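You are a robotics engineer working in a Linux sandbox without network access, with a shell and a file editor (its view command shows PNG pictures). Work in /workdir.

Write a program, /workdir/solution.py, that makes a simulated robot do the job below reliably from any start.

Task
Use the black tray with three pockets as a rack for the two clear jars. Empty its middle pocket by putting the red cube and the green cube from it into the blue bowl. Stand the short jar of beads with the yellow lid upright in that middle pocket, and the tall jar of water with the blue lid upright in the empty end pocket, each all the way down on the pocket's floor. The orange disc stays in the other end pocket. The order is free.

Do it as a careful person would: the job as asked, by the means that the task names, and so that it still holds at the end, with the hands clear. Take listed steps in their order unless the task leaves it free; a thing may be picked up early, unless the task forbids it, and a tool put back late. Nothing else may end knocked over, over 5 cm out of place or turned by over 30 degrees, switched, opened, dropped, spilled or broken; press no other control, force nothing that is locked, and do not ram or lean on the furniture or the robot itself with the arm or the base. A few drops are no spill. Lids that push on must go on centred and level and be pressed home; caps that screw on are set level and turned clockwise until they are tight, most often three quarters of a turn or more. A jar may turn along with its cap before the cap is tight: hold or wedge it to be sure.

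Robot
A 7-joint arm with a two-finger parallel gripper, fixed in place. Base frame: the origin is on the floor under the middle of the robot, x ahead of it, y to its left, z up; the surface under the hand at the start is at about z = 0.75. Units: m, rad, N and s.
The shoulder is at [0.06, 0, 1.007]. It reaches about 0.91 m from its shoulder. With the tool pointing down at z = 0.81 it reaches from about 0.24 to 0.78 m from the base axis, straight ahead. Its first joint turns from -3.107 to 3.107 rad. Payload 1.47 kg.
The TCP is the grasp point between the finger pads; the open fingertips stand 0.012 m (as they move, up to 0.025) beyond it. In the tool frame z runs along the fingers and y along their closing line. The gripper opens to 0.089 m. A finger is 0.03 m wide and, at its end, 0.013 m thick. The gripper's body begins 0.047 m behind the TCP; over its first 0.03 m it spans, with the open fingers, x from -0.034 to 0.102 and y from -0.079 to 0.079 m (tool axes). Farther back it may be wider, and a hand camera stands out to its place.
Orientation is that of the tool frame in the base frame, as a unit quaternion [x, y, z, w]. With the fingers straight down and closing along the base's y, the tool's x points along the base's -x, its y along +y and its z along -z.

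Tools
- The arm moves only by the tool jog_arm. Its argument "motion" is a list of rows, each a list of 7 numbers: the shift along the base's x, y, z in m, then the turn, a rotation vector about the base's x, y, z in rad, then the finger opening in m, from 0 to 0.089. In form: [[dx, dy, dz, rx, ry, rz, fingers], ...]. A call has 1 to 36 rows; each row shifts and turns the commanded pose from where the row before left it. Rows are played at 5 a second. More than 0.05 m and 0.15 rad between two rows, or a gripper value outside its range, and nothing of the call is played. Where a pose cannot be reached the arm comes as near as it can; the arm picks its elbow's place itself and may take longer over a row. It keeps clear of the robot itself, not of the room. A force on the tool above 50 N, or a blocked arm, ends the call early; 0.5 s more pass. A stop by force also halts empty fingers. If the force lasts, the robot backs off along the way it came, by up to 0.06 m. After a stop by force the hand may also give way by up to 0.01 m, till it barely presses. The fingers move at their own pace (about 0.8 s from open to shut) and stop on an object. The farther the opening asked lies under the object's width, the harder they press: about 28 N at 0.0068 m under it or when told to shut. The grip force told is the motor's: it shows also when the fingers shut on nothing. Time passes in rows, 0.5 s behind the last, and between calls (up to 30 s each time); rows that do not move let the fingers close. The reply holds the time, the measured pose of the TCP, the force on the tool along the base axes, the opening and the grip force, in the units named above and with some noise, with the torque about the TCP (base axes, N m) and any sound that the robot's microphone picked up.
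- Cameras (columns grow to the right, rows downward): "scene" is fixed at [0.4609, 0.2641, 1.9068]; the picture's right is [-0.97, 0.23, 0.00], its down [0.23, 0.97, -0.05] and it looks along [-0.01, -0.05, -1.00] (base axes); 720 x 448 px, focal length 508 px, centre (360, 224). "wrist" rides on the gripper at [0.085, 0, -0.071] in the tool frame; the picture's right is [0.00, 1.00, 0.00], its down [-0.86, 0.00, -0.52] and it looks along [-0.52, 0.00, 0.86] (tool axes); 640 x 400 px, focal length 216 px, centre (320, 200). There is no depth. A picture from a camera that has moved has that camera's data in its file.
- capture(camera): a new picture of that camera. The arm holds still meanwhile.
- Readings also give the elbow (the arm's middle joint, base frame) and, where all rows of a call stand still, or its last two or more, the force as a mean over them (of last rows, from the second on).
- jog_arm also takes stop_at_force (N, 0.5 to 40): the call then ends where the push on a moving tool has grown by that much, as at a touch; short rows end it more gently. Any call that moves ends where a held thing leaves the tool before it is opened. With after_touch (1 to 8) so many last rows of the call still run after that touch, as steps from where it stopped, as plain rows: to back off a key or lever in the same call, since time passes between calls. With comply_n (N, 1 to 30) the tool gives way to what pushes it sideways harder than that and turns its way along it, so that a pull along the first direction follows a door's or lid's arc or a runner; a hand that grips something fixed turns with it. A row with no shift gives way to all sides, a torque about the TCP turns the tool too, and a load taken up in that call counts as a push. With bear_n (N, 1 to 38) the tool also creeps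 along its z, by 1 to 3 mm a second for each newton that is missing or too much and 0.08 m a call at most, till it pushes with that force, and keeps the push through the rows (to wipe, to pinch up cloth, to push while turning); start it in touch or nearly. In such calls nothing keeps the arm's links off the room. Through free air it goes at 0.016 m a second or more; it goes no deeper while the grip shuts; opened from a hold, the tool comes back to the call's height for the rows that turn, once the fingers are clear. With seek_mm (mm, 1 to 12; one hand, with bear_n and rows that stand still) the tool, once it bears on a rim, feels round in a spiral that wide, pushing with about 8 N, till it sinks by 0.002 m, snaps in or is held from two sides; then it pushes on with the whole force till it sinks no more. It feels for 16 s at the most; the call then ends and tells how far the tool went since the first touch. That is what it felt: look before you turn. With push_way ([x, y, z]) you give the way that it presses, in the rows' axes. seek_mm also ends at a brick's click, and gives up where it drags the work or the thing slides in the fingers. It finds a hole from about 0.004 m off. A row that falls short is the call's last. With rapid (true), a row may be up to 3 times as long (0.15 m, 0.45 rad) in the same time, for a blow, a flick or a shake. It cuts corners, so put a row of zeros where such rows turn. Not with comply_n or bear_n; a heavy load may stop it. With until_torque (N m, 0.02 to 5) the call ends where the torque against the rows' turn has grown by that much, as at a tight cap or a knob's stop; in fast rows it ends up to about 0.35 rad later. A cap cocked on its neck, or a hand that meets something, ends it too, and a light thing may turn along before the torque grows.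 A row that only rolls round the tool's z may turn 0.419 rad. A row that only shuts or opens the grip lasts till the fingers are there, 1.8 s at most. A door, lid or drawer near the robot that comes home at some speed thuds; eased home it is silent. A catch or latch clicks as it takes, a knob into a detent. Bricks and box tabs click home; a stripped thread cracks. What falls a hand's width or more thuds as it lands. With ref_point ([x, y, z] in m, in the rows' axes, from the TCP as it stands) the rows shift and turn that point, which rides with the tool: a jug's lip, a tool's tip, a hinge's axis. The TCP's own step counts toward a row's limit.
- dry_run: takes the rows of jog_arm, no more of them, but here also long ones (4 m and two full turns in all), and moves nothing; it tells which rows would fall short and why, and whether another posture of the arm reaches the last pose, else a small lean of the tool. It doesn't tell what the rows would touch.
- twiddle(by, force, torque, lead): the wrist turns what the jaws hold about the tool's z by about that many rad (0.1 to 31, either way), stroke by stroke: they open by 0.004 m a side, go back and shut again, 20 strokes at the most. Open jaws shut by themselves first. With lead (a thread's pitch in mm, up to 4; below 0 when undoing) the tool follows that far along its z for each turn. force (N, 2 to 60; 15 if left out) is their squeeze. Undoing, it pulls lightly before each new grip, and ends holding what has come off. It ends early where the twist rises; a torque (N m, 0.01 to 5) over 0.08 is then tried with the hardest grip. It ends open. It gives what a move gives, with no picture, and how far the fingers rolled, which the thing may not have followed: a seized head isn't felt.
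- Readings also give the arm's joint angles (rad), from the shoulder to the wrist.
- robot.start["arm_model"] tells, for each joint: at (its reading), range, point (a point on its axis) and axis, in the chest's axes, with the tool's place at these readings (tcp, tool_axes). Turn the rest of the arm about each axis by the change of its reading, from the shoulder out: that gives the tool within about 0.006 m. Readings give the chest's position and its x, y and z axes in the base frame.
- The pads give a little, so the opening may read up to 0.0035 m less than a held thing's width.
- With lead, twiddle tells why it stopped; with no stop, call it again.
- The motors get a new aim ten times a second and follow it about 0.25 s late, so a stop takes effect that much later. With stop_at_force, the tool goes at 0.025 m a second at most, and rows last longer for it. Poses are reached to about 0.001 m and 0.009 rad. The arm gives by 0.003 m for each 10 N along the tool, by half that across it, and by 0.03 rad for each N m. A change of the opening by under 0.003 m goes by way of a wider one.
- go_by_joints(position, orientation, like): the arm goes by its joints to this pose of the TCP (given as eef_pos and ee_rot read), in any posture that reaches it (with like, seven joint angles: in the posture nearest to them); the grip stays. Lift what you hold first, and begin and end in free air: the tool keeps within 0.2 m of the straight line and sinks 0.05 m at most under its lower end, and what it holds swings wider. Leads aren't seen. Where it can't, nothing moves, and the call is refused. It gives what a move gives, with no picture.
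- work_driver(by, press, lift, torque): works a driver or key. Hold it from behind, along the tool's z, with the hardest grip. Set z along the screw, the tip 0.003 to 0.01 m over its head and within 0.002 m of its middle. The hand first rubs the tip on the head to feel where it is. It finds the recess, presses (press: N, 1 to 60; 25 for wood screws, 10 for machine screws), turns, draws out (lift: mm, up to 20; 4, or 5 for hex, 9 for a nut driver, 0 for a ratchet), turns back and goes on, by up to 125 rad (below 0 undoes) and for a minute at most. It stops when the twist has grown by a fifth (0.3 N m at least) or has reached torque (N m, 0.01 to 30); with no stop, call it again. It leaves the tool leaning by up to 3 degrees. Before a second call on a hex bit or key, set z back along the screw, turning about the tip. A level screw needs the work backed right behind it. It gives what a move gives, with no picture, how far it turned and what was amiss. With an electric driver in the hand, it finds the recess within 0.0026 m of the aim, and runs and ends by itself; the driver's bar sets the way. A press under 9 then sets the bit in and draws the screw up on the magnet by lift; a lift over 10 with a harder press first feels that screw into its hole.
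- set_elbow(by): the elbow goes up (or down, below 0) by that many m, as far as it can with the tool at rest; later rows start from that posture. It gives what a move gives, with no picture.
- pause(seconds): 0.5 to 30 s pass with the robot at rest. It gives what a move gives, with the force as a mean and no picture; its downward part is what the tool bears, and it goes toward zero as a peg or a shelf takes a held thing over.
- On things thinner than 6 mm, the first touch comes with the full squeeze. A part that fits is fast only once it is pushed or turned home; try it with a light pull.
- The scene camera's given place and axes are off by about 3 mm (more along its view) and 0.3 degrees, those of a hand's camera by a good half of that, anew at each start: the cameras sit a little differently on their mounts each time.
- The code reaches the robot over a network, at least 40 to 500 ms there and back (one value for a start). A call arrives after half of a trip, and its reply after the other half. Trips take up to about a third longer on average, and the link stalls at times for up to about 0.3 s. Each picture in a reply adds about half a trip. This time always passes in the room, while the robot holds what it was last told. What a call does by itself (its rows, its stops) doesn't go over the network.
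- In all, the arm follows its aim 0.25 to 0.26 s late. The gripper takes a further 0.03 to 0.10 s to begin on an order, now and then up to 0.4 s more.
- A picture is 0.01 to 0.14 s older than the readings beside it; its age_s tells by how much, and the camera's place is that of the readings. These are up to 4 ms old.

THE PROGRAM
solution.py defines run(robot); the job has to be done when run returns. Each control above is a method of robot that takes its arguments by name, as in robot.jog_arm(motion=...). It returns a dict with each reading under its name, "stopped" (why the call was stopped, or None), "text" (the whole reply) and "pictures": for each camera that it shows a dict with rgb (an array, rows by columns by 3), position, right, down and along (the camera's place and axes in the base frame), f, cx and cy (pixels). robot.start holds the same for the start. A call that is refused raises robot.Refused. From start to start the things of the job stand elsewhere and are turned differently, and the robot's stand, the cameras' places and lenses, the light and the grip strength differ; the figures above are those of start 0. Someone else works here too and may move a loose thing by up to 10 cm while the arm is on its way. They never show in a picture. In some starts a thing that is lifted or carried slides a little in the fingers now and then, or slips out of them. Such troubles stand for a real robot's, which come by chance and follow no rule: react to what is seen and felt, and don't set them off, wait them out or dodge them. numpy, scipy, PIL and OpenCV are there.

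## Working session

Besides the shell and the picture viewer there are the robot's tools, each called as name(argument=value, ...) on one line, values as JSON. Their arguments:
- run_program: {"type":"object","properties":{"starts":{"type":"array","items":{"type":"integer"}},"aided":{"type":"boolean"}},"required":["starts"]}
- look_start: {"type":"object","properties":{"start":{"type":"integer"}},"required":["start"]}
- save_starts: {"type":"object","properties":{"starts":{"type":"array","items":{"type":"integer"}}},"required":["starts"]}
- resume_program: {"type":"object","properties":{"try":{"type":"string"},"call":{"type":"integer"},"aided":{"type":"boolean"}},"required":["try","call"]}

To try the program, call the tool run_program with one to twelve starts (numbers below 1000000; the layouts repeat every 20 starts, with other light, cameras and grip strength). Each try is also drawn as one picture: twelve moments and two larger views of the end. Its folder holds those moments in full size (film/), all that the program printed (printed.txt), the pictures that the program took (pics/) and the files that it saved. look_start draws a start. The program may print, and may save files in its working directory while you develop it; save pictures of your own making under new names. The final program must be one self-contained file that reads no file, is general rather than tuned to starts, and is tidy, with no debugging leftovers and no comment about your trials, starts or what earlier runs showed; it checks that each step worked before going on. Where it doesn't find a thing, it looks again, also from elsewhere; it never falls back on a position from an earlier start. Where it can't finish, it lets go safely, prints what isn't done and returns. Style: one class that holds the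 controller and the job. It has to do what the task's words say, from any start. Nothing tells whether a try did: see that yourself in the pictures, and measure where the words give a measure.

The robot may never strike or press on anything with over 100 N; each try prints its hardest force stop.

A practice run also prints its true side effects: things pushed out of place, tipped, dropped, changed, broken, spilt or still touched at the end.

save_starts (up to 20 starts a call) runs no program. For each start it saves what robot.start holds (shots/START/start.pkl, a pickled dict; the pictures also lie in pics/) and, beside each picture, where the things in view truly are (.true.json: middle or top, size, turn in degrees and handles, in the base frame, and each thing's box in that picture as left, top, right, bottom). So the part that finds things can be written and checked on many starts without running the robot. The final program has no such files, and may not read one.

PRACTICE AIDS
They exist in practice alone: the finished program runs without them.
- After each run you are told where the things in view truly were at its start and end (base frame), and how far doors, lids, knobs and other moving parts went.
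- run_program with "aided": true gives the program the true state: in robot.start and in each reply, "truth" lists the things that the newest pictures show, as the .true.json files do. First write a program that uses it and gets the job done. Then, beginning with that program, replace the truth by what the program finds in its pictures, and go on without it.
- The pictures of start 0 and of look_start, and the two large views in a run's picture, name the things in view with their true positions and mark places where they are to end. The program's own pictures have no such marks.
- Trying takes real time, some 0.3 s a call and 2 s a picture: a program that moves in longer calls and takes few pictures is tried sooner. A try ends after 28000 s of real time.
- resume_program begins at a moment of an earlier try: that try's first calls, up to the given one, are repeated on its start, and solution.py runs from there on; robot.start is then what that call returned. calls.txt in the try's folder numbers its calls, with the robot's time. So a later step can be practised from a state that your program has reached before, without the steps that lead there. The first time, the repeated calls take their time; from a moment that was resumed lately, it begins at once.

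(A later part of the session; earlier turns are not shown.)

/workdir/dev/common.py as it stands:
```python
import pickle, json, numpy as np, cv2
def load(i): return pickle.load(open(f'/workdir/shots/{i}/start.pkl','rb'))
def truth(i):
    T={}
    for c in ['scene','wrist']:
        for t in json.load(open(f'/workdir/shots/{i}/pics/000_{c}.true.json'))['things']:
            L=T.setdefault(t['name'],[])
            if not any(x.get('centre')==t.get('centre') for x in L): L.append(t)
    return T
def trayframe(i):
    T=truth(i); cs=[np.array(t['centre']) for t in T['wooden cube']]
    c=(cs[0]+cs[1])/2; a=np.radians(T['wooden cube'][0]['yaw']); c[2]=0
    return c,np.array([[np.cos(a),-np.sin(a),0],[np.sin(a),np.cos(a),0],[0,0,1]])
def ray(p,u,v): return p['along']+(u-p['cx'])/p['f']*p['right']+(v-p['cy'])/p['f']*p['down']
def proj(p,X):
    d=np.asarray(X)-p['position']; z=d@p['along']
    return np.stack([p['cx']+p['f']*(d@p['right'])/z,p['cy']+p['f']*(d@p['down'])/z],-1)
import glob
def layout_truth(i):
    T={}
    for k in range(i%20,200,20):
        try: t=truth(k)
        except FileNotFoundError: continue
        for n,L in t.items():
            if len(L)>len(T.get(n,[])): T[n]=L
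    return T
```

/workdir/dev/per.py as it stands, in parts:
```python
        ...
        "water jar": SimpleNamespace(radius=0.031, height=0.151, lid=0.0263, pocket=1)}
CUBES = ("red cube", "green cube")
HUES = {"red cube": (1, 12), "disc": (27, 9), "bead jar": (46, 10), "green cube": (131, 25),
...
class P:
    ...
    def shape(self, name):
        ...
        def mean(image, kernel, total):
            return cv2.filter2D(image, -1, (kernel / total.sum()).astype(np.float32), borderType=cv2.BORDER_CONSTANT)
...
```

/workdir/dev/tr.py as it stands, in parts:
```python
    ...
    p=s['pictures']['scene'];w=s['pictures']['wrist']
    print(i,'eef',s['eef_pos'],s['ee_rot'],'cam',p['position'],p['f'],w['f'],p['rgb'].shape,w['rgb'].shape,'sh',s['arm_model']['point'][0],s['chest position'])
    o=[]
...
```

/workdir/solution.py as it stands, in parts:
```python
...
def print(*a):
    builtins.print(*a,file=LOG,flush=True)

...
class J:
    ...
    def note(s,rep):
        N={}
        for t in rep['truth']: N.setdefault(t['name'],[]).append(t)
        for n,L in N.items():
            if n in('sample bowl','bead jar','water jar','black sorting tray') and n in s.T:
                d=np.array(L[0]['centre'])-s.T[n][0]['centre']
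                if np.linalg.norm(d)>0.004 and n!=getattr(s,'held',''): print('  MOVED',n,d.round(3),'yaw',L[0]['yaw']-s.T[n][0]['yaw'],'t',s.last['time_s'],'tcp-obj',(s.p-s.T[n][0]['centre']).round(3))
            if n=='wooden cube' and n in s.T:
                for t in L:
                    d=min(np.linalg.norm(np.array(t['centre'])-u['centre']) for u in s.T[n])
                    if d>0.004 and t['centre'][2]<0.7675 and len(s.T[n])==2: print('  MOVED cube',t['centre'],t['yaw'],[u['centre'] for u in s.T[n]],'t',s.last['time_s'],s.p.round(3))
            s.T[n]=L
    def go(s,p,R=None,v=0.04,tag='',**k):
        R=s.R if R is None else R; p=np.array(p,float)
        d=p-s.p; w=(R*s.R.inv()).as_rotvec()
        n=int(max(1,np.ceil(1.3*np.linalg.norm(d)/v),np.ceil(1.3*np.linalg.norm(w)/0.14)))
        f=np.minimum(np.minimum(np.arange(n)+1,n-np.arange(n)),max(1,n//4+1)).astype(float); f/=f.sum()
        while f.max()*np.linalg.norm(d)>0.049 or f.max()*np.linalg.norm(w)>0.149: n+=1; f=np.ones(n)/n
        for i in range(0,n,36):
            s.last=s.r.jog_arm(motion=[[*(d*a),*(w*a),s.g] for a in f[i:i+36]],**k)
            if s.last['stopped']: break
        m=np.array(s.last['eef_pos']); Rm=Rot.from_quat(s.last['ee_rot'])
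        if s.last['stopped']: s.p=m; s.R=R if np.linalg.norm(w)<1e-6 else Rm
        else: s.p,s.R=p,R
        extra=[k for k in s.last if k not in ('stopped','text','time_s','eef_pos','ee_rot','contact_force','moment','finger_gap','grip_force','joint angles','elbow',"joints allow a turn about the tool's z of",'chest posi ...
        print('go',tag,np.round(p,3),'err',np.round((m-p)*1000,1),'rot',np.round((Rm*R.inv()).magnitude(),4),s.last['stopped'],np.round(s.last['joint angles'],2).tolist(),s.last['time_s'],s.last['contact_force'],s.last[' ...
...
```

View /workdir/dev/s.png

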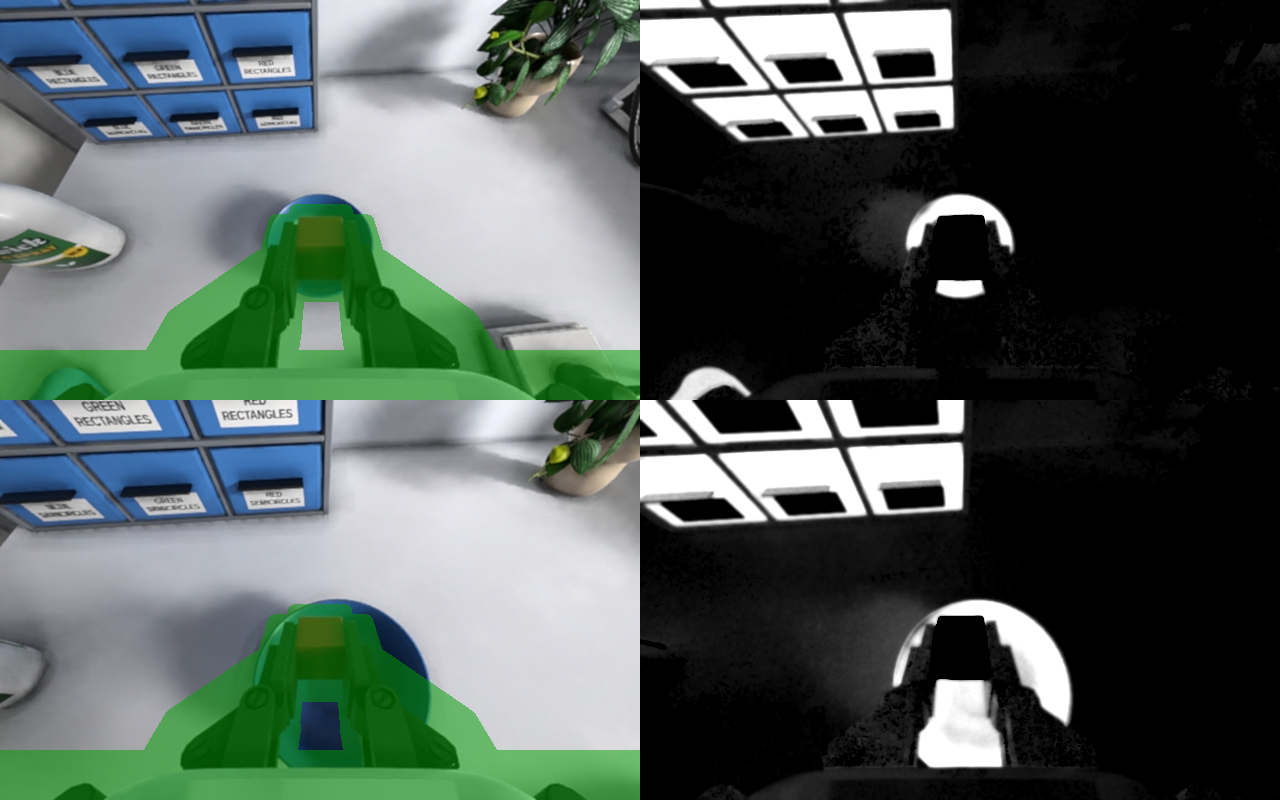

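```bash
cd /workdir && cat > dev/main.py <<'EOF'
"""Moves two cubes from a tray into a bowl, then racks two jars in the tray's free pockets.

A pose of the hand is [x, y, z, yaw, lean]: the fingers lean from straight down toward the
heading yaw, which is also the side of the hand camera. A place of a thing is [x, y, z, yaw]
of the middle of its foot. The tray's own x runs from the disc's pocket to the other end.
"""
from copy import copy
from itertools import product
from types import SimpleNamespace

import cv2
import numpy as np
from numpy.linalg import norm
from scipy.optimize import least_squares
from scipy.spatial.transform import Rotation

UP = np.array([0.0, 0.0, 1.0])
RISE = np.array([0.0, 0.0, 1.0, 0.0, 0.0])

TABLE = 0.75
TRAY = np.array([0.224, 0.096, 0.032])
POCKET = np.array([0.068, 0.088])
PITCH = 0.074
FLOOR = 0.0035
CUBE = 0.025
LID = 0.015
CUBES = ("red cube", "green cube")
JARS = ("bead jar", "water jar")
ROUND = {
    "disc": SimpleNamespace(radius=0.0205, height=0.005, pocket=-1),
    "bead jar": SimpleNamespace(radius=0.030, height=0.096, lid=0.0255, grip=0.063, pocket=0),
    "water jar": SimpleNamespace(radius=0.031, height=0.151, lid=0.0263, grip=0.120, pocket=1),
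    "bowl": SimpleNamespace(radius=0.059, height=0.046),
}
HUES = {"red cube": (1, 18), "disc": (27, 13), "bead jar": (46, 15), "green cube": (131, 37),
        "water jar": (214, 27), "bowl": (214, 27)}

WIDE = 0.089
WRIST = 0.247
WRIST_OFFSET = 0.076
REACH = 0.63
ENOUGH_ROOM = 0.003
LOOK_HEIGHT = 0.20
SEARCH_HEIGHT = 0.33
TRIES = 6


class JarRacker:
    """The controller and the job. A step that fails raises RuntimeError and is tried anew."""

    def __init__(self, robot):
        self.robot = robot
        self.shoulder = np.add(robot.start["chest position"], robot.start["arm_model"]["point"][1])
        self.pose = np.zeros(5)
        self.pose[3] = self.bearing(robot.start["eef_pos"]) - robot.start["joint angles"][6]
        self.read(robot.start)
        picture = robot.start["pictures"]["wrist"]
        self.eye = (picture["position"] - self.pose[:3]) @ self.axes
        self.gaze = picture["along"] @ self.axes
        self.mount = np.zeros(6)
        self.opening = WIDE
        self.table = TABLE
        self.places = {}
        self.held = None
        self.bumps = []
        self.done = set()

    # Geometry

    @staticmethod
    def wrap(angle, period=2 * np.pi):
        return (angle + period / 2) % period - period / 2

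    @staticmethod
    def heading(yaw):
        return np.array([np.cos(yaw), np.sin(yaw), 0.0])

    @staticmethod
    def spin(yaw):
        return Rotation.from_rotvec(yaw * UP).as_matrix()

    @staticmethod
    def apart(one, other):
        return norm(one[:2] - other[:2])

    @staticmethod
    def block(*spans, spacing=1.0):
        ticks = [np.linspace(low, high, 1 + int(np.ceil(abs(high - low) / spacing))) for low, high in spans]
        return np.array(list(product(*ticks)))

    @staticmethod
    def drum(radius, heights, count=36):
        angles = np.linspace(0, 2 * np.pi, count, endpoint=False)
        return np.array([[radius * np.cos(a), radius * np.sin(a), z] for z in heights for a in angles])

    @staticmethod
    def off_box(local, size):
        excess = np.abs(local[..., :2]) - size / 2
        return norm(np.maximum(excess, 0), axis=-1) + np.minimum(excess.max(-1), 0)

    @staticmethod
    def fingertip(gap):
        return np.sqrt(0.055 ** 2 - (gap / 2 - 0.009) ** 2) - 0.030

    def bearing(self, spot):
        return np.arctan2(spot[1] - self.shoulder[1], spot[0] - self.shoulder[0])

    def orient(self, yaw, lean):
        out = self.heading(yaw)
        x, z = np.cos(lean) * out + np.sin(lean) * UP, np.sin(lean) * out - np.cos(lean) * UP
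        return np.column_stack([x, np.cross(z, x), z])

    def to_base(self, place, points):
        return points @ self.spin(place[3]).T + place[:3]

    def to_local(self, place, points):
        return (points - place[:3]) @ self.spin(place[3])

    def pocket(self, index):
        tray = self.places["tray"]
        return np.append(self.to_base(tray, np.array([index * PITCH, 0, FLOOR])), tray[3])

    def in_pocket(self, spot, index):
        return self.off_box(self.to_local(self.pocket(index), spot[:3]), POCKET) < 0

    def ground(self, spot):
        on_tray = "tray" in self.places and any(self.in_pocket(spot, k) for k in (-1, 0, 1))
        return self.table + FLOOR * on_tray

    def solid(self, name):
        """Points on a thing that can be carried, in its own axes."""
        if name in CUBES:
            return self.block((-CUBE / 2, CUBE / 2), (-CUBE / 2, CUBE / 2), (0, CUBE))
        return self.drum(ROUND[name].radius, np.linspace(0, ROUND[name].height, 4))

    def marking(self, name):
        """Points whose outline is that of the thing's coloured part, in its own axes."""
        if name in CUBES:
            return self.solid(name)
        if name == "tray":
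            x, y = TRAY[:2] / 2 - 0.005
            return np.vstack([self.drum(0.005, (0, TRAY[2]), 12) + c for c in self.block((-x, x), (-y, y), (0, 0))])
        thing = ROUND[name]
        if name in JARS:
            return self.drum(thing.lid, (thing.height - LID, thing.height))
        return self.drum(thing.radius, (thing.height,))

    def hand(self, gap):
        """Points on the hand in tool axes, and the margin that each should keep."""
        tip, y = self.fingertip(gap), gap / 2
        finger = np.vstack([self.block((-0.015, 0.015), (y, y + 0.013), (tip - d, tip - d), spacing=0.0045)
                            for d in (0, 0.015, 0.03)]
                           + [[[x, y + 0.013 + 0.022 * t, tip - 0.03 - 0.026 * t] for x in (-0.019, 0, 0.019)]
                              for t in (0.25, 0.5, 0.75, 1)])
        body = np.vstack([self.block((-0.034, 0.034), (-0.079, 0.079), (-0.077, -0.047), spacing=0.02),
                          self.block((0.05, 0.102), (-0.025, 0.025), (-0.097, -0.047), spacing=0.025),
                          self.drum(0.052, np.linspace(-WRIST, -0.1, 5), 12)])
        margins = np.repeat([0.0, 0.006], [2 * len(finger), len(body)])
        return np.vstack([finger, finger * (1, -1, 1), body]), margins

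    def room(self, points, ignore=()):
        """Each point's distance from the known things; below zero inside one."""
        least = np.ones(points.shape[:-1])
        for name, place in self.places.items():
            if name in ignore or name == "disc":
                continue
            local = self.to_local(place, points)
            if name == "tray":
                pockets = np.min([self.off_box(local - (k * PITCH, 0, 0), POCKET) for k in (-1, 0, 1)], 0)
                aside, height = np.maximum(self.off_box(local, TRAY[:2]), -pockets), TRAY[2]
            elif name in CUBES:
                aside, height = self.off_box(local, CUBE), CUBE
            else:
                aside, height = norm(local[..., :2], axis=-1) - ROUND[name].radius, ROUND[name].height
            least = np.minimum(least, np.maximum(aside, local[..., 2] - height))
        return least

    # Planning

    def reaches(self, pose):
        along = self.orient(*pose[3:])[:, 2]
        wrist = pose[:3] - WRIST * along - self.shoulder
        axial = wrist @ along
        return np.hypot(axial, norm(wrist - axial * along) - WRIST_OFFSET) < REACH

    def drawn_in(self, pose):
        """The pose, brought toward the robot until it is within reach."""
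        pose = np.array(pose)
        while not self.reaches(pose) and self.apart(pose, self.shoulder) > 0.3:
            pose[:3] -= 0.01 * self.heading(self.bearing(pose))
        return pose

    def vantage(self, spot, height, turn=0.0, lean=None):
        """A pose at this height over the table from which the hand camera looks at the spot."""
        if lean is None:
            plumb = np.arctan2(-self.gaze[0], self.gaze[2])
            lean = plumb * np.clip((self.apart(spot, self.shoulder) - 0.2) / 0.15, 0, 1)
        yaw = self.bearing(spot) + turn
        eye, gaze = (self.orient(yaw, lean) @ v for v in (self.eye, self.gaze))
        tcp = spot[:3] + gaze * (self.table + height + eye[2] - spot[2]) / gaze[2] - eye
        return self.drawn_in([*tcp, yaw, lean])

    def roomiest(self, spot, turns, gaps, tcps, lift, ignore=(), leans=np.arange(0, 1.05, 0.07)):
        """The pose and opening at a spot that leave the hand most room, simple ones preferred.

        turns holds pairs of a yaw and its cost; tcps(axes, gap) gives pairs of a TCP and its cost.
        """
        ahead = self.bearing(spot)
        options = []
        for (yaw, cost), lean, (rank, gap) in product(turns, leans, enumerate(gaps)):
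            turn = self.wrap(yaw - ahead)
            bumps = sum(self.apart(b, spot) < 0.02 and abs(self.wrap(b[3] - yaw, np.pi)) < 0.5 for b in self.bumps)
            if abs(turn) < 2.2:
                options.append((cost + 0.0003 * (abs(turn) + rank) + 0.001 * (lean + 2 * bumps), ahead + turn, lean, gap))
        hands = {gap: self.hand(gap) for gap in gaps}
        best = SimpleNamespace(score=-np.inf, room=-np.inf)
        for cost, yaw, lean, gap in sorted(options):
            if ENOUGH_ROOM - cost < best.score:
                break
            axes = self.orient(yaw, lean)
            spots, costs = map(np.array, zip(*tcps(axes, gap)))
            if not all(self.reaches(np.array([*spots.mean(0), yaw, lean]) + h * RISE) for h in (0, lift)):
                continue
            points, margins = hands[gap]
            room = (self.room(spots[:, None] + points @ axes.T, ignore) - margins).min(1)
            scores = np.minimum(room, ENOUGH_ROOM) - costs - cost
            k = scores.argmax()
            if scores[k] > best.score:
                best = SimpleNamespace(score=scores[k], room=room[k], pose=np.array([*spots[k], yaw, lean]), gap=gap)
        return best

    def plan_cube_grasp(self, name):
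        cube = self.places[name]

        def tcps(axes, gap):
            sin, cos = axes[2, 0], -axes[2, 2]
            out = np.cross(UP, axes[:, 1])
            tcp = cube[:3] + (0.006 + self.fingertip(CUBE) * cos + 0.015 * sin) * UP - 0.017 * sin * out
            return [(tcp + x * out + y * axes[:, 1], 0.1 * abs(x) + 0.05 * abs(y))
                    for x in (-0.008, -0.004, 0, 0.004, 0.008) for y in np.linspace(-1, 1, 5) * (gap - CUBE) / 3]

        turns = [(cube[3] + k * np.pi / 2 + skew, 0.004 * abs(skew)) for k in range(4) for skew in (-0.2, 0, 0.2)]
        return self.roomiest(cube, turns, (0.05, 0.034, 0.03), tcps, 0.07, leans=np.arange(0, 1.05, 0.13))

    def plan_around(self, tcp, gap, lift, ignore):
        """Plans for a round thing, which the hand may meet at any yaw."""
        turns = [(self.bearing(tcp) + turn, 0) for turn in np.arange(-2.1, 2.2, 0.3)]
        return self.roomiest(tcp, turns, (gap,), lambda *_: [(tcp, 0)], lift, ignore)

    def clear_height(self, goal, lowest):
        """The lowest level at which the hand and its load pass the known things on the way to a goal."""
        points = self.hand(self.state["finger_gap"])[0]
        if self.held:
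            points = np.vstack([points, self.held.points])
        count = 3 + int(self.apart(goal, self.pose) / 0.015 + abs(goal[3] - self.pose[3]) / 0.15)
        swept = np.array([points @ self.orient(*p[3:]).T + (*p[:2], 0) for p in np.linspace(self.pose, goal, count)])
        for z in lowest + np.arange(0, 0.25, 0.01):
            room = self.room(swept + z * UP).min(1)
            if room.min() > min(0.02, room[0], room[-1]) - 0.002:
                break
        return z

    # Moving

    def read(self, reply):
        self.state = reply
        self.axes = Rotation.from_quat(reply["ee_rot"]).as_matrix()
        yaw = self.pose[3] + self.wrap(np.arctan2(self.axes[0, 1], -self.axes[1, 1]) - self.pose[3])
        self.pose = np.array([*reply["eef_pos"], yaw, np.arctan2(self.axes[2, 0], -self.axes[2, 2])])

    def jog(self, steps, expected, **options):
        """Plays rows that should end at the expected yaw; tells whether a touch ended them."""
        reply = self.robot.jog_arm(motion=[[*map(float, step), self.opening] for step in steps], **options)
        self.pose[3] = (self.pose[3] + expected) / 2
        self.read(reply)
        if self.held and reply["finger_gap"] < self.held.gap / 2:
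            name, self.held = self.held.name, None
            self.places[name] = np.array([*self.pose[:2], self.ground(self.pose), 0.0])
            raise RuntimeError(f"the {name} slipped out")
        if any(key.startswith("out of reach") for key in reply):
            raise RuntimeError("a pose was out of reach")
        if reply["stopped"] and not options:
            raise RuntimeError(f"the arm was stopped: {reply['stopped']}")
        return bool(reply["stopped"])

    def eased(self, distance, angle):
        stride = 0.03 if self.held else 0.048
        count = 1 + int(np.pi / 2 * max(distance / stride, angle / 0.14))
        return (1 - np.cos(np.linspace(0, np.pi, count + 1))) / 2

    def move(self, goal):
        """Goes straight from the measured pose to the goal."""
        change = goal - self.pose
        shares = self.eased(norm(change[:3]), norm(change[3:]) + 0.02)
        if len(shares) > 37:
            self.move(self.pose + change / 2)
            return self.move(goal)
        poses = self.pose + shares[:, None] * change
        axes = Rotation.from_matrix([self.axes] + [self.orient(*p[3:]) for p in poses[1:]])
        self.jog(np.hstack([np.diff(poses[:, :3], axis=0), (axes[1:] * axes[:-1].inv()).as_rotvec()]), goal[3])

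    def shift(self, step, **options):
        """Shifts the hand without turning it; tells whether a touch ended the move."""
        shares = np.diff(self.eased(norm(step), 0))
        return self.jog(np.outer(shares, [*step, 0, 0, 0]), self.pose[3], **options)

    def lower(self, z, force=4):
        return self.shift((z - self.pose[2]) * UP, stop_at_force=force)

    def rise(self, z):
        """Goes straight up, and toward the robot where the reach ends."""
        top = self.pose + (z - self.pose[2]) * RISE
        straight = [p for p in np.linspace(self.pose, top, 12) if self.reaches(p)]
        if z > self.pose[2] + 0.003 and len(straight) > 1:
            self.shift(straight[-1][:3] - self.pose[:3])
        if z > self.pose[2] + 0.01:
            self.move(self.drawn_in(top))

    def travel(self, goal, opening=None):
        """Goes up, across and down to the goal."""
        lowest = max(goal[2], self.pose[2])
        if not self.held and self.apart(goal, self.pose) > 0.15:
            lowest = max(lowest, self.table + LOOK_HEIGHT)
        z = self.clear_height(goal, lowest)
        self.rise(min(z, max(lowest, goal[2])) if z == goal[2] and self.pose[2] > self.table + LOOK_HEIGHT - 0.01 else z)
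        if opening is not None:
            self.opening = opening
        if z > goal[2] + 0.01:
            self.move(self.drawn_in(goal + (z - goal[2]) * RISE))
        self.move(goal)

    def set_fingers(self, opening):
        self.opening = opening
        self.jog(np.zeros((1, 6)), self.pose[3])

    def grasp(self, name):
        """Shuts the fingers on a thing and checks its width."""
        opening = self.opening
        self.set_fingers(0.0)
        gap = self.state["finger_gap"]
        low, high = (0.019, 0.033) if name in CUBES else 2 * ROUND[name].radius + np.array([-0.006, 0.003])
        if not low < gap < high:
            self.set_fingers(opening)
            raise RuntimeError(f"the fingers did not shut on the {name}")
        points = (self.to_base(self.places.pop(name), self.solid(name)) - self.pose[:3]) @ self.axes
        self.held = SimpleNamespace(name=name, gap=gap, points=points, origin=self.pose.copy())

    def release(self, clearance):
        """Lets go of the held thing and lifts the fingers off it."""
        held, self.held = self.held, None
        points = held.points @ self.axes.T + self.pose[:3]
        self.places[held.name] = np.array([*points.mean(0)[:2], self.ground(points.mean(0)), self.pose[3]])
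        self.set_fingers(min(held.gap + 2 * clearance, WIDE))
        self.rise(self.pose[2] + 0.07)

    def put_back(self):
        """Sets the held thing down where it was taken."""
        origin = self.held.origin
        self.rise(max(self.pose[2], origin[2] + 0.09))
        self.travel(self.drawn_in(origin + 0.06 * RISE))
        self.move(origin + 0.04 * RISE)
        self.lower(origin[2] - 0.002)
        self.release(0.004)

    # Seeing

    def look(self, camera="wrist"):
        return self.make_view(self.robot.capture(camera=camera)["pictures"][camera], camera == "wrist")

    def make_view(self, picture, on_wrist):
        """Balances a picture and maps, for each thing, its colour and the contrast at its edge."""
        rgb = picture["rgb"].astype(np.float32)
        pixels = rgb[::4, ::4].reshape(-1, 3)
        high, low = pixels.max(1), pixels.min(1)
        pale = (high < 245) & (low > 0.75 * high) & (high >= np.median(high))
        image = (rgb / (np.median(pixels[pale], 0) if pale.sum() > 50 else 200)).astype(np.float32)
        hue, saturation, value = cv2.split(cv2.cvtColor(cv2.GaussianBlur(image, (0, 0), 0.7), cv2.COLOR_RGB2HSV))
        vivid = np.clip(2 * saturation * value / (value + 0.12), 0, 1)
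        colour = {name: vivid * np.clip(2 - 2 * np.abs(self.wrap(hue - middle, 360)) / width, 0, 1)
                  for name, (middle, width) in HUES.items()}
        colour["tray"] = np.clip((0.62 - value) / 0.45, 0, 1)
        red, green, blue = cv2.split(image)
        contrast = {**colour, "tray": -(red + green + blue) / 3, "disc": red - blue,
                    "red cube": red - (green + blue) / 2, "green cube": 1.5 * green - 0.75 * (red + blue)}
        view = SimpleNamespace(image=image, colour=colour, contrast=contrast, on_wrist=on_wrist, f=picture["f"],
                               centre=np.array([picture["cx"], picture["cy"]]) - 0.5,
                               position=np.array(picture["position"], float),
                               axes=np.array([picture[k] for k in ("right", "down", "along")], float),
                               free=np.ones(value.shape, np.uint8))
        if not on_wrist:
            return view
        view.free[int(0.875 * len(value)):] = 0
        return self.masked(view, [part @ self.axes.T + self.pose[:3] for part in self.hand_parts()])

    def hand_parts(self):
        """Convex parts of the fingers and their load, as the hand camera sees them, in tool axes."""
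        tip, y = self.fingertip(self.state["finger_gap"]), self.state["finger_gap"] / 2
        pad = [(y, tip), (y + 0.013, tip), (y + 0.013, tip - 0.03), (y, tip - 0.04)]
        link = [(y + 0.013, tip - 0.035), (y + 0.03, tip - 0.06), (0.045, -0.07), (0.015, -0.07), (y, tip - 0.04)]
        parts = [np.array([[x, side * a, z] for a, z in part for x in (-0.015, 0.015)])
                 for part in (pad, link) for side in (-1, 1)]
        if self.held:
            parts.append(np.vstack([self.held.points, self.held.points - 0.01 * self.axes[2]]))
        return parts

    def masked(self, view, solids):
        view = copy(view)
        view.free = view.free.copy()
        for points in solids:
            polygon = np.clip(self.outline(view, points), -9999, 9999).round().astype(np.int32)
            cv2.fillConvexPoly(view.free, polygon, 0)
            cv2.polylines(view.free, [polygon], True, 0, 8)
        return view

    def camera(self, view, mount=None):
        if not view.on_wrist:
            return view.position, view.axes
        mount = self.mount if mount is None else mount
        return view.position + mount[:3] @ view.axes, Rotation.from_rotvec(mount[3:]).as_matrix() @ view.axes

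    def project(self, view, points, mount=None):
        position, axes = self.camera(view, mount)
        local = (points - position) @ axes.T
        return view.centre + view.f * local[..., :2] / np.maximum(local[..., 2:], 0.01)

    def cast(self, view, pixel, z):
        position, axes = self.camera(view)
        ray = np.append((pixel - view.centre) / view.f, 1.0) @ axes
        return position + ray * (z - position[2]) / min(ray[2], -1e-3)

    def outline(self, view, points, mount=None):
        pixels = self.project(view, points, mount)
        return pixels[cv2.convexHull(pixels.astype(np.float32), returnPoints=False)[:, 0]]

    def silhouette(self, view, points):
        mask = np.zeros_like(view.free)
        cv2.fillConvexPoly(mask, (np.clip(self.outline(view, points), -9999, 9999) * 16).astype(np.int32), 1, shift=4)
        return (mask & view.free) > 0

    @staticmethod
    def sample(image, pixels):
        pixels = pixels.astype(np.float32)
        return cv2.remap(image, pixels[..., 0], pixels[..., 1], cv2.INTER_LINEAR)

    @staticmethod
    def sides(polygon):
        step = np.roll(polygon, -1, 0) - polygon
        length = np.maximum(norm(step, axis=1), 1e-9)
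        return step, length, np.column_stack([step[:, 1], -step[:, 0]]) / length[:, None]

    def outside(self, polygon, pixels):
        _, length, normal = self.sides(polygon)
        return (pixels @ normal.T - (polygon * normal).sum(1))[:, length > 0.01].max(1)

    def edges(self, view, name, points, span):
        """Edge pixels near an outline, and how many were sought. Edges at a foot lie in shadow and are left out."""
        pixels = self.project(view, points)
        hull = cv2.convexHull(pixels.astype(np.float32), returnPoints=False)[:, 0]
        raised = (points[hull, 2] > points[:, 2].max() - 0.001) | (name in JARS)
        step, length, normal = self.sides(pixels[hull])
        ends = np.cumsum(length)
        along = (np.arange(120) + 0.5) * ends[-1] / 120
        side = np.searchsorted(ends, along)
        base = pixels[hull][side] + step[side] * (1 - (ends[side] - along) / length[side])[:, None]
        offsets = np.arange(-span - 1, span + 1.01, 0.5)
        rays = base[:, None] + offsets[:, None] * normal[side][:, None]
        sought = (self.sample(view.free, rays).min(1) > 0) & (raised & np.roll(raised, -1))[side]
        profile = self.sample(view.contrast[name], rays)
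        fall = np.maximum(profile[:, :-4] - profile[:, 4:], 0)
        weight = fall ** 2 * (np.abs(np.arange(fall.shape[1]) - fall.argmax(1)[:, None]) <= 3)
        shift = weight @ offsets[2:-2] / (weight.sum(1) + 1e-9)
        return (base + shift[:, None] * normal[side])[sought & (fall.max(1) > 0.08)], sought.sum()

    def fit(self, view, name, guess, z_spread=1e-4):
        """Fits a thing's place to its edges; the score is the share of its outline that they bear out."""
        marking = self.marking(name)
        spread = np.array([0.01, 0.01, z_spread, 0.5 if name in CUBES else 0.1 if name == "tray" else 1e-4])
        size = np.sqrt(cv2.contourArea(self.outline(view, self.to_base(guess, marking)).astype(np.float32)))

        def misfit(v):
            return np.append(self.outside(self.outline(view, self.to_base(guess + v * spread, marking)), pixels), v)

        x = np.zeros(4)
        for share in (0.2, 0.1, 0.04):
            points = self.to_base(guess + x * spread, marking)
            pixels, sought = self.edges(view, name, points, np.clip(round(share * size), 2, 14))
            if len(pixels) < 15:
                return SimpleNamespace(place=guess, score=0.0)
            x = least_squares(misfit, x, loss="cauchy", f_scale=max(1.0, 0.1 * share * size),
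                              max_nfev=20, xtol=1e-3, ftol=1e-3).x
        close = np.abs(misfit(x)[:-4]) < np.clip(0.025 * size, 1.5, 3)
        return SimpleNamespace(place=guess + x * spread, pixels=pixels[close], score=close.sum() / sought)

    def blobs(self, view, name):
        """Patches of a thing's colour. A cube's are also split by brightness, to part it from its like."""
        mask = (view.colour[name] > 0.5) & (view.free > 0)
        for level in (-1, 0.2, 0.3, 0.45) if name in CUBES else (-1,):
            patches = cv2.morphologyEx(np.uint8(mask & (view.contrast[name] > level)), cv2.MORPH_OPEN, np.ones((3, 3)))
            count, labels, stats, middles = cv2.connectedComponentsWithStats(patches)
            yield from ((labels == k, middles[k]) for k in range(1, count) if stats[k, cv2.CC_STAT_AREA] >= 15)

    def find_marked(self, view, name, near, within, gauge):
        """Fits of a cube, the disc or a lid. With gauge, the height is taken from the size in the picture."""
        marking = self.marking(name)
        found = []
        for blob, pixel in self.blobs(view, name):
            def overlap(place):
                model = self.silhouette(view, self.to_base(place, marking))
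                return (model & blob).sum() / (model | blob).sum()

            guess = np.array([*self.cast(view, pixel, near[2] + marking[:, 2].mean())[:2], near[2], 0.0])
            if self.apart(guess, near) > within or any(self.apart(guess, f.place) < 0.015 for f in found) or overlap(guess) < 0.25:
                continue
            if name in CUBES:
                guess = max((guess + (0, 0, 0, a) for a in np.arange(0, np.pi / 2, np.pi / 16)), key=overlap)
            fit = self.fit(view, name, guess, 0.02 if gauge else 1e-4)
            if gauge and fit.place[2] < self.ground(fit.place) + 0.012:
                level = self.ground(fit.place)
                top = self.project(view, fit.place[:3] + marking[:, 2].max() * UP)
                spot = self.cast(view, top, level + marking[:, 2].max())
                fit = self.fit(view, name, np.array([*spot[:2], level, fit.place[3]]))
            fit.score = (fit.score + overlap(fit.place)) / 2
            if fit.score > 0.6:
                found.append(fit)
        return found

    def plan_view(self, view, image, middle, within, cell):
        """A picture resampled on a level grid about a point: the grid, the picture and its free part."""
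        ticks = np.arange(-within, within + cell / 2, cell)
        grid = middle + np.dstack([*np.meshgrid(ticks, ticks), np.zeros((len(ticks),) * 2)])
        pixels = self.project(view, grid)
        return grid, self.sample(image, pixels), self.sample(view.free, pixels).astype(np.float32)

    @staticmethod
    def correlate(image, kernel):
        return cv2.filter2D(image, -1, kernel.astype(np.float32), borderType=cv2.BORDER_CONSTANT)

    def find_bowl(self, view, near, within):
        """The best circle of the rim's size with blue inside."""
        bowl, cell = ROUND["bowl"], 0.002
        middle = np.array([*near[:2], self.table + bowl.height])
        grid, plan, free = self.plan_view(view, np.dstack([view.image, view.colour["bowl"]]), middle, within + bowl.radius, cell)
        plan, free = cv2.GaussianBlur(plan, (0, 0), 0.8), cv2.erode(free, np.ones((5, 5)))
        gy, gx = np.gradient(np.log(plan[..., :3] + 0.1), axis=(0, 1))
        power = cv2.blur((gx ** 2 + gy ** 2).sum(2), (3, 3)) + 0.05 ** 2
        even, odd = (cv2.blur(g.sum(2), (3, 3)) / power * free for g in (gx ** 2 - gy ** 2, 2 * gx * gy))
        x, y = np.meshgrid(*[np.arange(-34, 35) * cell] * 2)
        radius, angle = np.hypot(x, y), np.arctan2(y, x)
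        ring, inner = np.exp(-0.5 * ((radius - bowl.radius) / cell) ** 2), (radius < bowl.radius - cell) * radius
        ring, inner = ring / ring.sum(), inner / inner.sum()
        rim = self.correlate(even, ring * np.cos(2 * angle)) + self.correlate(odd, ring * np.sin(2 * angle))
        rim /= np.maximum(self.correlate(free, ring), 0.5)
        blue = self.correlate(np.minimum(2 * plan[..., 3], 1) * free, inner) / np.maximum(self.correlate(free, inner), 0.2)
        score = rim * np.clip(2 * blue - 0.7, 0, 1)
        best = np.unravel_index(score.argmax(), score.shape)
        fit = SimpleNamespace(place=np.array([*grid[best][:2], self.table, 0.0]), score=score[best])
        return [fit] if fit.score > 0.5 else []

    def tray_guess(self, view, near, within):
        """The best dark rectangle of the tray's size, with the yaw that is nearest to the given one."""
        cell = 0.005
        filled = np.max([view.colour["tray"] * (1 - view.colour["bowl"])] + [view.colour[n] for n in ("disc", *CUBES)], 0)
        middle = np.array([*near[:2], self.table + 0.7 * TRAY[2]])
        grid, plan, free = self.plan_view(view, filled, middle, within + TRAY[0] / 2, cell)
        patch = np.dstack(np.meshgrid(*[np.arange(-30, 31) * cell] * 2))
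        guesses = []
        for yaw in near[3] + np.arange(-15, 15) * np.pi / 30:
            off = self.off_box(patch @ self.spin(yaw)[:2, :2], TRAY[:2])
            inner, ring = off < 0, (off > 0) & (off < 0.025)
            score = self.correlate((plan - 0.5) * free, inner / inner.sum() - ring / ring.sum())
            best = np.unravel_index(score.argmax(), score.shape)
            guesses.append((score[best], *grid[best][:2], self.table, yaw))
        return np.array(max(guesses)[1:])

    def find_tray(self, view, near, within):
        """Fits of the tray. One that is not known yet must have the disc in an end pocket."""
        view = self.masked(view, [self.to_base(self.places[n], self.solid(n)) for n in JARS if n in self.places])
        if within < 0.5:
            level = np.array([*near[:2], self.table, near[3]])
            fits = [self.fit(view, "tray", guess) for guess in (level, self.tray_guess(view, near, within))]
            fits[1].score -= 0.03
        else:
            fits = []
            for disc in self.find_marked(view, "disc", near, within, False):
                fit = self.fit(view, "tray", self.tray_guess(view, disc.place, PITCH))
                u, v, _ = self.to_local(fit.place, disc.place[:3])
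                fit.place[3] += np.pi * (u > 0)
                if abs(abs(u) - PITCH) < 0.03 and abs(v) < 0.04:
                    fits.append(fit)
        return [fit for fit in fits if fit.score > 0.7]

    def find(self, view, name, near=None, within=0.13, gauge=False):
        """Fits of a thing near a place, or anywhere within reach, the best first."""
        if near is None:
            near, within = np.array([*self.shoulder[:2], self.table, 0.0]), 0.95
        if name == "tray":
            found = self.find_tray(view, near, within)
        elif name == "bowl":
            found = self.find_bowl(view, near, within)
        else:
            found = self.find_marked(view, name, near, within, gauge)
        return sorted(found, key=lambda fit: -fit.score)

    def track(self, view, name, within=0.13, gauge=False):
        found = self.find(view, name, self.places[name], within, gauge)
        if found:
            self.places[name] = found[0].place
        return bool(found)

    def observe(self, name):
        """Takes a picture and updates a thing and its neighbours; tells whether the thing was seen."""
        view = self.look()
        if not self.track(view, name, within=0.25 if name in CUBES + JARS else 0.13, gauge=True):
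            return False
        for other in list(self.places):
            if other != name and self.apart(self.places[other], self.places[name]) < (0.15 if other == "tray" else 0.3):
                self.track(view, other)
        return True

    def guesses(self, name):
        """Where a thing may be: where it was last, then what both cameras show from several high poses."""
        if name in self.places:
            yield self.places[name]
        ahead = self.bearing(self.places.get("tray", self.pose))
        for turn in (0, 0.6, -0.6, 1.1, -1.1):
            self.travel(self.vantage(self.shoulder * (1, 1, 0) + 0.5 * self.heading(ahead + turn) + self.table * UP, SEARCH_HEIGHT), WIDE)
            views = self.look(), self.look("scene")
            yield from (fit.place for view in views for fit in self.find(view, name)[:2] if fit.score > 0.65)

    def locate(self, name):
        """Measures a thing from straight above, searching for it if need be."""
        tried = []
        for guess in self.guesses(name):
            if sum(self.apart(guess, spot) < 0.04 for spot in tried) > 1:
                continue
            tried.append(guess)
            self.places[name] = guess
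            for _ in range(3):
                expected = self.places[name]
                self.travel(self.vantage(expected, LOOK_HEIGHT + 0.03 * (name == "water jar")), None if self.held else WIDE)
                if not self.observe(name):
                    break
                if self.apart(self.places[name], expected) < 0.04:
                    return
            del self.places[name]
        raise RuntimeError(f"the {name} was not found")

    def confirm(self, name, pose):
        """Looks once more just before a touch, and gives the pose mended by what it sees."""
        expected = self.places[name]
        if not self.observe(name):
            raise RuntimeError(f"the {name} is not seen where it was")
        change = self.places[name] - expected
        if norm(change[:2]) > 0.012 or (name in CUBES and abs(self.wrap(change[3], np.pi / 2)) > 0.1):
            raise RuntimeError(f"the {name} has moved")
        return pose + (*change[:3], 0, 0)

    def calibrate(self):
        """Finds the hand camera's error on its mount and the table's height, from several views of the disc."""
        disc, marking = self.places["disc"].copy(), self.marking("disc")
        sights = []
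        for height, turn, lean in ((LOOK_HEIGHT, 1.3, 0.2), (LOOK_HEIGHT, 0, None), (LOOK_HEIGHT, -1.3, 0.2), (LOOK_HEIGHT - 0.02, 0, 0)):
            self.travel(self.vantage(disc, height, turn, lean))
            view = self.look()
            sights += [(view, fit) for fit in self.find(view, "disc", disc, 0.02)[:1]]
        if len(sights) < 3:
            return False
        spread = np.repeat([0.002, 0.003, 0.02, 0.01, 1.0], [3, 3, 2, 1, 1])

        def misfit(v):
            mount, offset, bloom = np.split(v * spread, (6, 9))
            points = marking + disc[:3] + offset
            return np.concatenate([self.outside(self.outline(view, points, mount), fit.pixels) - bloom
                                   for view, fit in sights] + [0.7 * v])

        result = least_squares(misfit, np.zeros(10), loss="soft_l1", f_scale=0.7)
        if np.percentile(np.abs(result.fun[:-10]), 85) > 1.0:
            return False
        self.mount, offset, _ = np.split(result.x * spread, (6, 9))
        lift = disc[2] + offset[2] - FLOOR - self.table
        self.table += lift
        self.places = {name: place + (0, 0, lift, 0) for name, place in self.places.items()}
        return True

    # The job

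    def prepare(self):
        """Finds the things and calibrates the hand camera."""
        for camera in ("scene", "wrist"):
            view = self.make_view(self.robot.start["pictures"][camera], camera == "wrist")
            for name in ("tray", "bowl", *JARS):
                found = [] if name in self.places else self.find(view, name)
                if found:
                    self.places[name] = found[0].place
        for _ in range(3):
            self.locate("tray")
            self.places["disc"] = self.pocket(-1)
            self.locate("disc")
            if self.calibrate():
                break
        for name in CUBES:
            self.places[name] = self.pocket(0)
        for name in sorted(("bowl", *JARS), key=lambda n: self.bearing(self.places.get(n, self.pose))):
            self.locate(name)

    def in_place(self, name):
        if name not in self.places:
            return False
        place = self.places[name]
        if name in CUBES:
            return "bowl" in self.places and self.apart(place, self.places["bowl"]) < 0.048
        return "tray" in self.places and self.in_pocket(place, ROUND[name].pocket) and place[2] < self.table + 0.016

    def descend_to(self, name, plan, hover):
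        """Comes to hover over a planned pose at a thing, looks again and lines up with it."""
        self.travel(plan.pose + hover * RISE, plan.gap)
        pose = self.confirm(name, plan.pose)
        self.move(pose + (hover - 0.004) * RISE)
        return pose

    def pick(self, name, plan, hover):
        pose = self.descend_to(name, plan, hover)
        if self.lower(pose[2]) and self.pose[2] > pose[2] + 0.005:
            self.bumps.append(pose)
            raise RuntimeError(f"the hand met something on its way to the {name}")
        self.grasp(name)

    def drag_cube(self, name):
        """Slides a cube that the fingers cannot straddle to a freer spot, by pressing lightly on its top."""
        cube = self.places[name]
        steps = self.block((-0.03, 0.03), (-0.03, 0.03), (0, 0), spacing=0.002)
        room = self.room(cube[:3] + np.linspace(0, 1, 16)[:, None, None] * steps, (name,))
        passable = room.min(0) > min(room[0, 0], CUBE / 2) - 0.001
        step = steps[np.where(passable, room[-1] - 0.03 * norm(steps, axis=1), -1).argmax()]

        def tcps(axes, gap):
            top = cube[:3] + CUBE * UP - self.fingertip(gap) * axes[:, 2]
            return [(top + s, 0.05 * norm(s)) for s in self.block((-0.008, 0.008), (-0.008, 0.008), (0, 0), spacing=0.002)]

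        plan = self.roomiest(cube, [(cube[3] + k * np.pi / 4, 0) for k in range(8)], (0.0,), tcps, 0.07, (name,))
        if plan.room < 0:
            raise RuntimeError(f"there is no room to get at the {name}")
        pose = self.descend_to(name, plan, 0.03)
        if not self.lower(pose[2] - 0.005, force=2):
            raise RuntimeError(f"the fingers missed the {name}")
        self.jog(np.tile([*step / 8, 0, 0, 0], (8, 1)), self.pose[3], bear_n=2.5)
        self.rise(pose[2] + 0.03)

    def bowl_cube(self, name):
        """Takes a cube to the bowl, and lets go just over its bottom, beside any cube in it."""
        plan = self.plan_cube_grasp(name)
        if plan.room < 0.0012:
            return self.drag_cube(name)
        self.pick(name, plan, 0.04)
        self.rise(self.table + 0.1)
        for _ in range(4):
            bowl = self.places["bowl"]
            plan = self.plan_around(bowl[:3] + 0.05 * UP, 0.035, 0.06, ("bowl", *CUBES))
            if plan.room < -0.004:
                raise RuntimeError("there is no room to get at the bowl")
            yaw, lean = plan.pose[3:]
            out = self.heading(yaw)
            self.travel(np.array([*(bowl[:3] + 0.1 * UP - (0.015 + 0.05 * np.sin(lean)) * out), yaw, lean]))
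            if not self.observe("bowl"):
                self.locate("bowl")
            elif self.apart(self.places["bowl"], bowl) < 0.015:
                break
        else:
            raise RuntimeError("the bowl does not stay put")
        bowl = self.places["bowl"]
        taken = [self.places[n] - bowl for n in CUBES if self.in_place(n)]
        side = -taken[0][:3] * (1, 1, 0) if taken else out
        points = self.held.points @ self.orient(yaw, lean).T
        tcp = bowl[:3] + 0.014 * side / max(norm(side), 1e-6) - points.mean(0) * (1, 1, 0)
        tcp[2] = self.table + 0.04 + 0.018 * np.sin(lean)
        self.move(np.array([*tcp[:2], self.pose[2], yaw, lean]))
        if self.lower(tcp[2], force=3) and self.pose[2] > tcp[2] + 0.032:
            raise RuntimeError("the hand met something over the bowl")
        self.release(0.0045)

    def over_pocket(self, name, height):
        """The pose that holds the jar upright at this height over its pocket's floor."""
        pocket = self.pocket(ROUND[name].pocket)
        tcp = pocket[:3] + ROUND[name].grip * UP
        turns = [(pocket[3] + k * np.pi / 2, 0.0 if k % 2 else 0.012) for k in range(4)]
        plan = self.roomiest(pocket, turns, (self.held.gap + 0.008,), lambda *_: [(tcp, 0)], 0.06,
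                             leans=self.held.origin[4:])
        if plan.room < -0.01:
            raise RuntimeError(f"there is no room to get at the pocket for the {name}")
        return plan.pose + height * RISE

    def rack_jar(self, name):
        """Stands a jar on its pocket's floor. The fingers centre it across the pocket's narrow way."""
        jar, carry = ROUND[name], TRAY[2] + 0.025
        if any(self.in_pocket(place, jar.pocket) for n, place in self.places.items() if n not in (name, "tray")):
            raise RuntimeError(f"the pocket for the {name} is not empty")
        plan = self.plan_around(self.places[name][:3] + jar.grip * UP, WIDE, carry + 0.01, (name,))
        if plan.room < -0.002:
            raise RuntimeError(f"there is no room to get at the {name}")
        self.pick(name, plan, 0.065)
        self.rise(self.table + FLOOR + jar.grip + carry)
        landings = 0
        for _ in range(5):
            self.travel(self.over_pocket(name, carry))
            tray = self.places["tray"]
            if self.state["finger_gap"] < self.held.gap - 0.004 or landings == 2:
                break
            if not self.observe("tray"):
                break
            if self.apart(self.places["tray"], tray) > 0.01:
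                continue
            seat = self.over_pocket(name, 0)
            self.move(seat + (carry - 0.003) * RISE)
            if not self.lower(seat[2] + TRAY[2] + 0.004):
                self.move(seat + (TRAY[2] + 0.001) * RISE)
                if self.lower(seat[2] - 0.008, force=5) and self.pose[2] < seat[2] + 0.018:
                    return self.release(0.005)
            landings += 1
        raise RuntimeError(f"the {name} did not go down into its pocket")

    def attempt(self, name):
        """One try to bring a thing to its place, and to see that it is there."""
        try:
            if name in JARS:
                self.locate("tray")
            self.locate(name)
            if not self.in_place(name):
                (self.rack_jar if name in JARS else self.bowl_cube)(name)
                self.locate(name)
            if self.in_place(name):
                self.done.add(name)
        except RuntimeError as trouble:
            self.recover(trouble)

    def recover(self, trouble):
        """Empties the hand after a failed step."""
        print(f"Trouble: {trouble}.")
        try:
            if self.held:
                self.put_back()
        except RuntimeError as further:
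            print(f"Trouble: {further}.")
            if self.held:
                self.lower(self.table + 0.03)
                self.release(0.004)

    def inspect(self):
        """Looks over the finished work and strikes off whatever no longer holds."""
        for name in ("bowl", "bead jar"):
            self.locate(name)
        self.done = {name for name in self.done if self.in_place(name)}

    def run(self):
        try:
            self.prepare()
            for _ in range(2):
                for group in (CUBES, JARS[:1], JARS[1:]):
                    for name in group * TRIES:
                        if name not in self.done:
                            self.attempt(name)
                self.inspect()
                if len(self.done) == len(CUBES + JARS):
                    break
            self.rise(self.table + SEARCH_HEIGHT)
        except (RuntimeError, self.robot.Refused) as trouble:
            self.recover(trouble)
        for name in CUBES + JARS:
            if name not in self.done:
                print(f"Not done: the {name} is not in {'the bowl' if name in CUBES else 'its pocket'}.")
        if len(self.done) == len(CUBES + JARS):
            print("Done: both cubes are in the bowl and both jars stand in their pockets.")


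def run(robot):
    JarRacker(robot).run()
EOF
cat > dev/wrap.py <<'EOF'


# ---- dev wrapper ----
import pickle, traceback, time
class Proxy:
    def __init__(s, robot):
        s.r = robot; s.start = robot.start; s.Refused = robot.Refused; s.log = []; s.T = {}; s.f = open('log.txt', 'w'); s.n = 0; s.last = robot.start; s.job = None; s.ev = []
        s.note(robot.start)
    def say(s, *a): print(*a, file=s.f, flush=True)
    def note(s, rep):
        N = {}
        for t in rep.get('truth', []): N.setdefault(t['name'], []).append(t)
        for n, L in N.items():
            if n in s.T and n in ('sample bowl', 'bead jar', 'water jar', 'black sorting tray', 'disc piece', 'wooden cube') and 'centre' in L[0]:
                for t in L:
                    d = min((np.array(t['centre']) - u['centre'] for u in s.T[n]), key=norm)
                    if norm(d) > 0.004 and len(s.T[n]) >= len(L):
                        s.say('  MOVED', n, d.round(3), 'to', t['centre'], 'tilt', t.get('tilt'), 'tcp', np.round(s.last['eef_pos'], 3), 'held', s.job.held.name if s.job and s.job.held else None)
            if len(L) >= len(s.T.get(n, [])): s.T[n] = L
        return N
    def jog_arm(s, **k):
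        r = s.r.jog_arm(**k); s.n += 1; s.last = r
        extra = [(e, r[e]) for e in r if e not in ('stopped','text','time_s','eef_pos','ee_rot','contact_force','moment','finger_gap','grip_force','joint angles','elbow',"joints allow a turn about the tool's z of",'chest position','chest axes','truth','pictures','mean force') and not e.startswith('stopped')]
        who = '<'.join(f.name for f in traceback.extract_stack()[-3:-6:-1])
        s.say(s.n, who, len(k['motion']), 't', r['time_s'], r['eef_pos'], 'j', np.round(r['joint angles'], 1).tolist(), 'F', r['contact_force'], 'g', r['finger_gap'], (r['stopped'] or '')[:60], extra or '')
        return r
    def capture(s, camera):
        r = s.r.capture(camera=camera); s.n += 1; N = s.note(r); j = s.job
        who = '<'.join(f.name for f in traceback.extract_stack()[-3:-6:-1])
        s.log.append(dict(tag=f'{s.n} {who}', cam=camera, pic=r['pictures'][camera], truth=r.get('truth'), T=dict(s.T), places=dict(j.places), held=j.held, mount=j.mount, table=j.table, pose=j.pose.copy(),
                          read={k: v for k, v in s.last.items() if k not in ('pictures', 'truth', 'text')}))
        s.say(s.n, 'PIC', len(s.log) - 1, camera, who)
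        if j.held and j.held.name in N:
            t = N[j.held.name][0]; s.say('  held', ((np.array(t['centre']) - j.pose[:3]) * 1000).round(1), 'tilt', t['tilt'])
        return r
TRUE = {'tray': 'black sorting tray', 'bowl': 'sample bowl', 'disc': 'disc piece', 'red cube': 'wooden cube', 'green cube': 'wooden cube', 'bead jar': 'bead jar', 'water jar': 'water jar'}
class Traced(JarRacker):
    def track(s, view, name, within=0.13, gauge=False):
        found = s.find(view, name, s.places[name], within, gauge); P = s.robot
        if found:
            s.places[name] = found[0].place
            e = min((found[0].place[:2] - t['centre'][:2] for t in P.T.get(TRUE[name], [])), key=norm, default=None)
            P.say('   see' + '!' * gauge, name, found[0].place.round(4), round(float(found[0].score), 2), '' if e is None else f'err {(e * 1000).round(1)}')
        else: P.say('   miss' + '!' * gauge, name)
        return bool(found)
    def roomiest(s, *a, **k):
        b = super().roomiest(*a, **k); s.robot.say('   plan', {k: np.round(v, 4).tolist() for k, v in vars(b).items()}); return b
    def calibrate(s):
        ok = super().calibrate(); s.robot.say('   calib', ok, (s.mount * 1000).round(1), round(s.table, 4)); return ok
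    def recover(s, t):
        s.robot.say('TROUBLE', t); super().recover(t)
    def attempt(s, name):
        s.robot.say('ATTEMPT', name); super().attempt(name)
def run(robot):
    P = Proxy(robot); j = P.job = Traced(P)
    try: j.run()
    except Exception: traceback.print_exc(); P.say(traceback.format_exc())
    finally:
        P.say('END', j.done, time.process_time()); pickle.dump(P.log, open('log.pkl', 'wb'))
EOF
cat > dev/mk.sh <<'EOF'
#!/bin/sh
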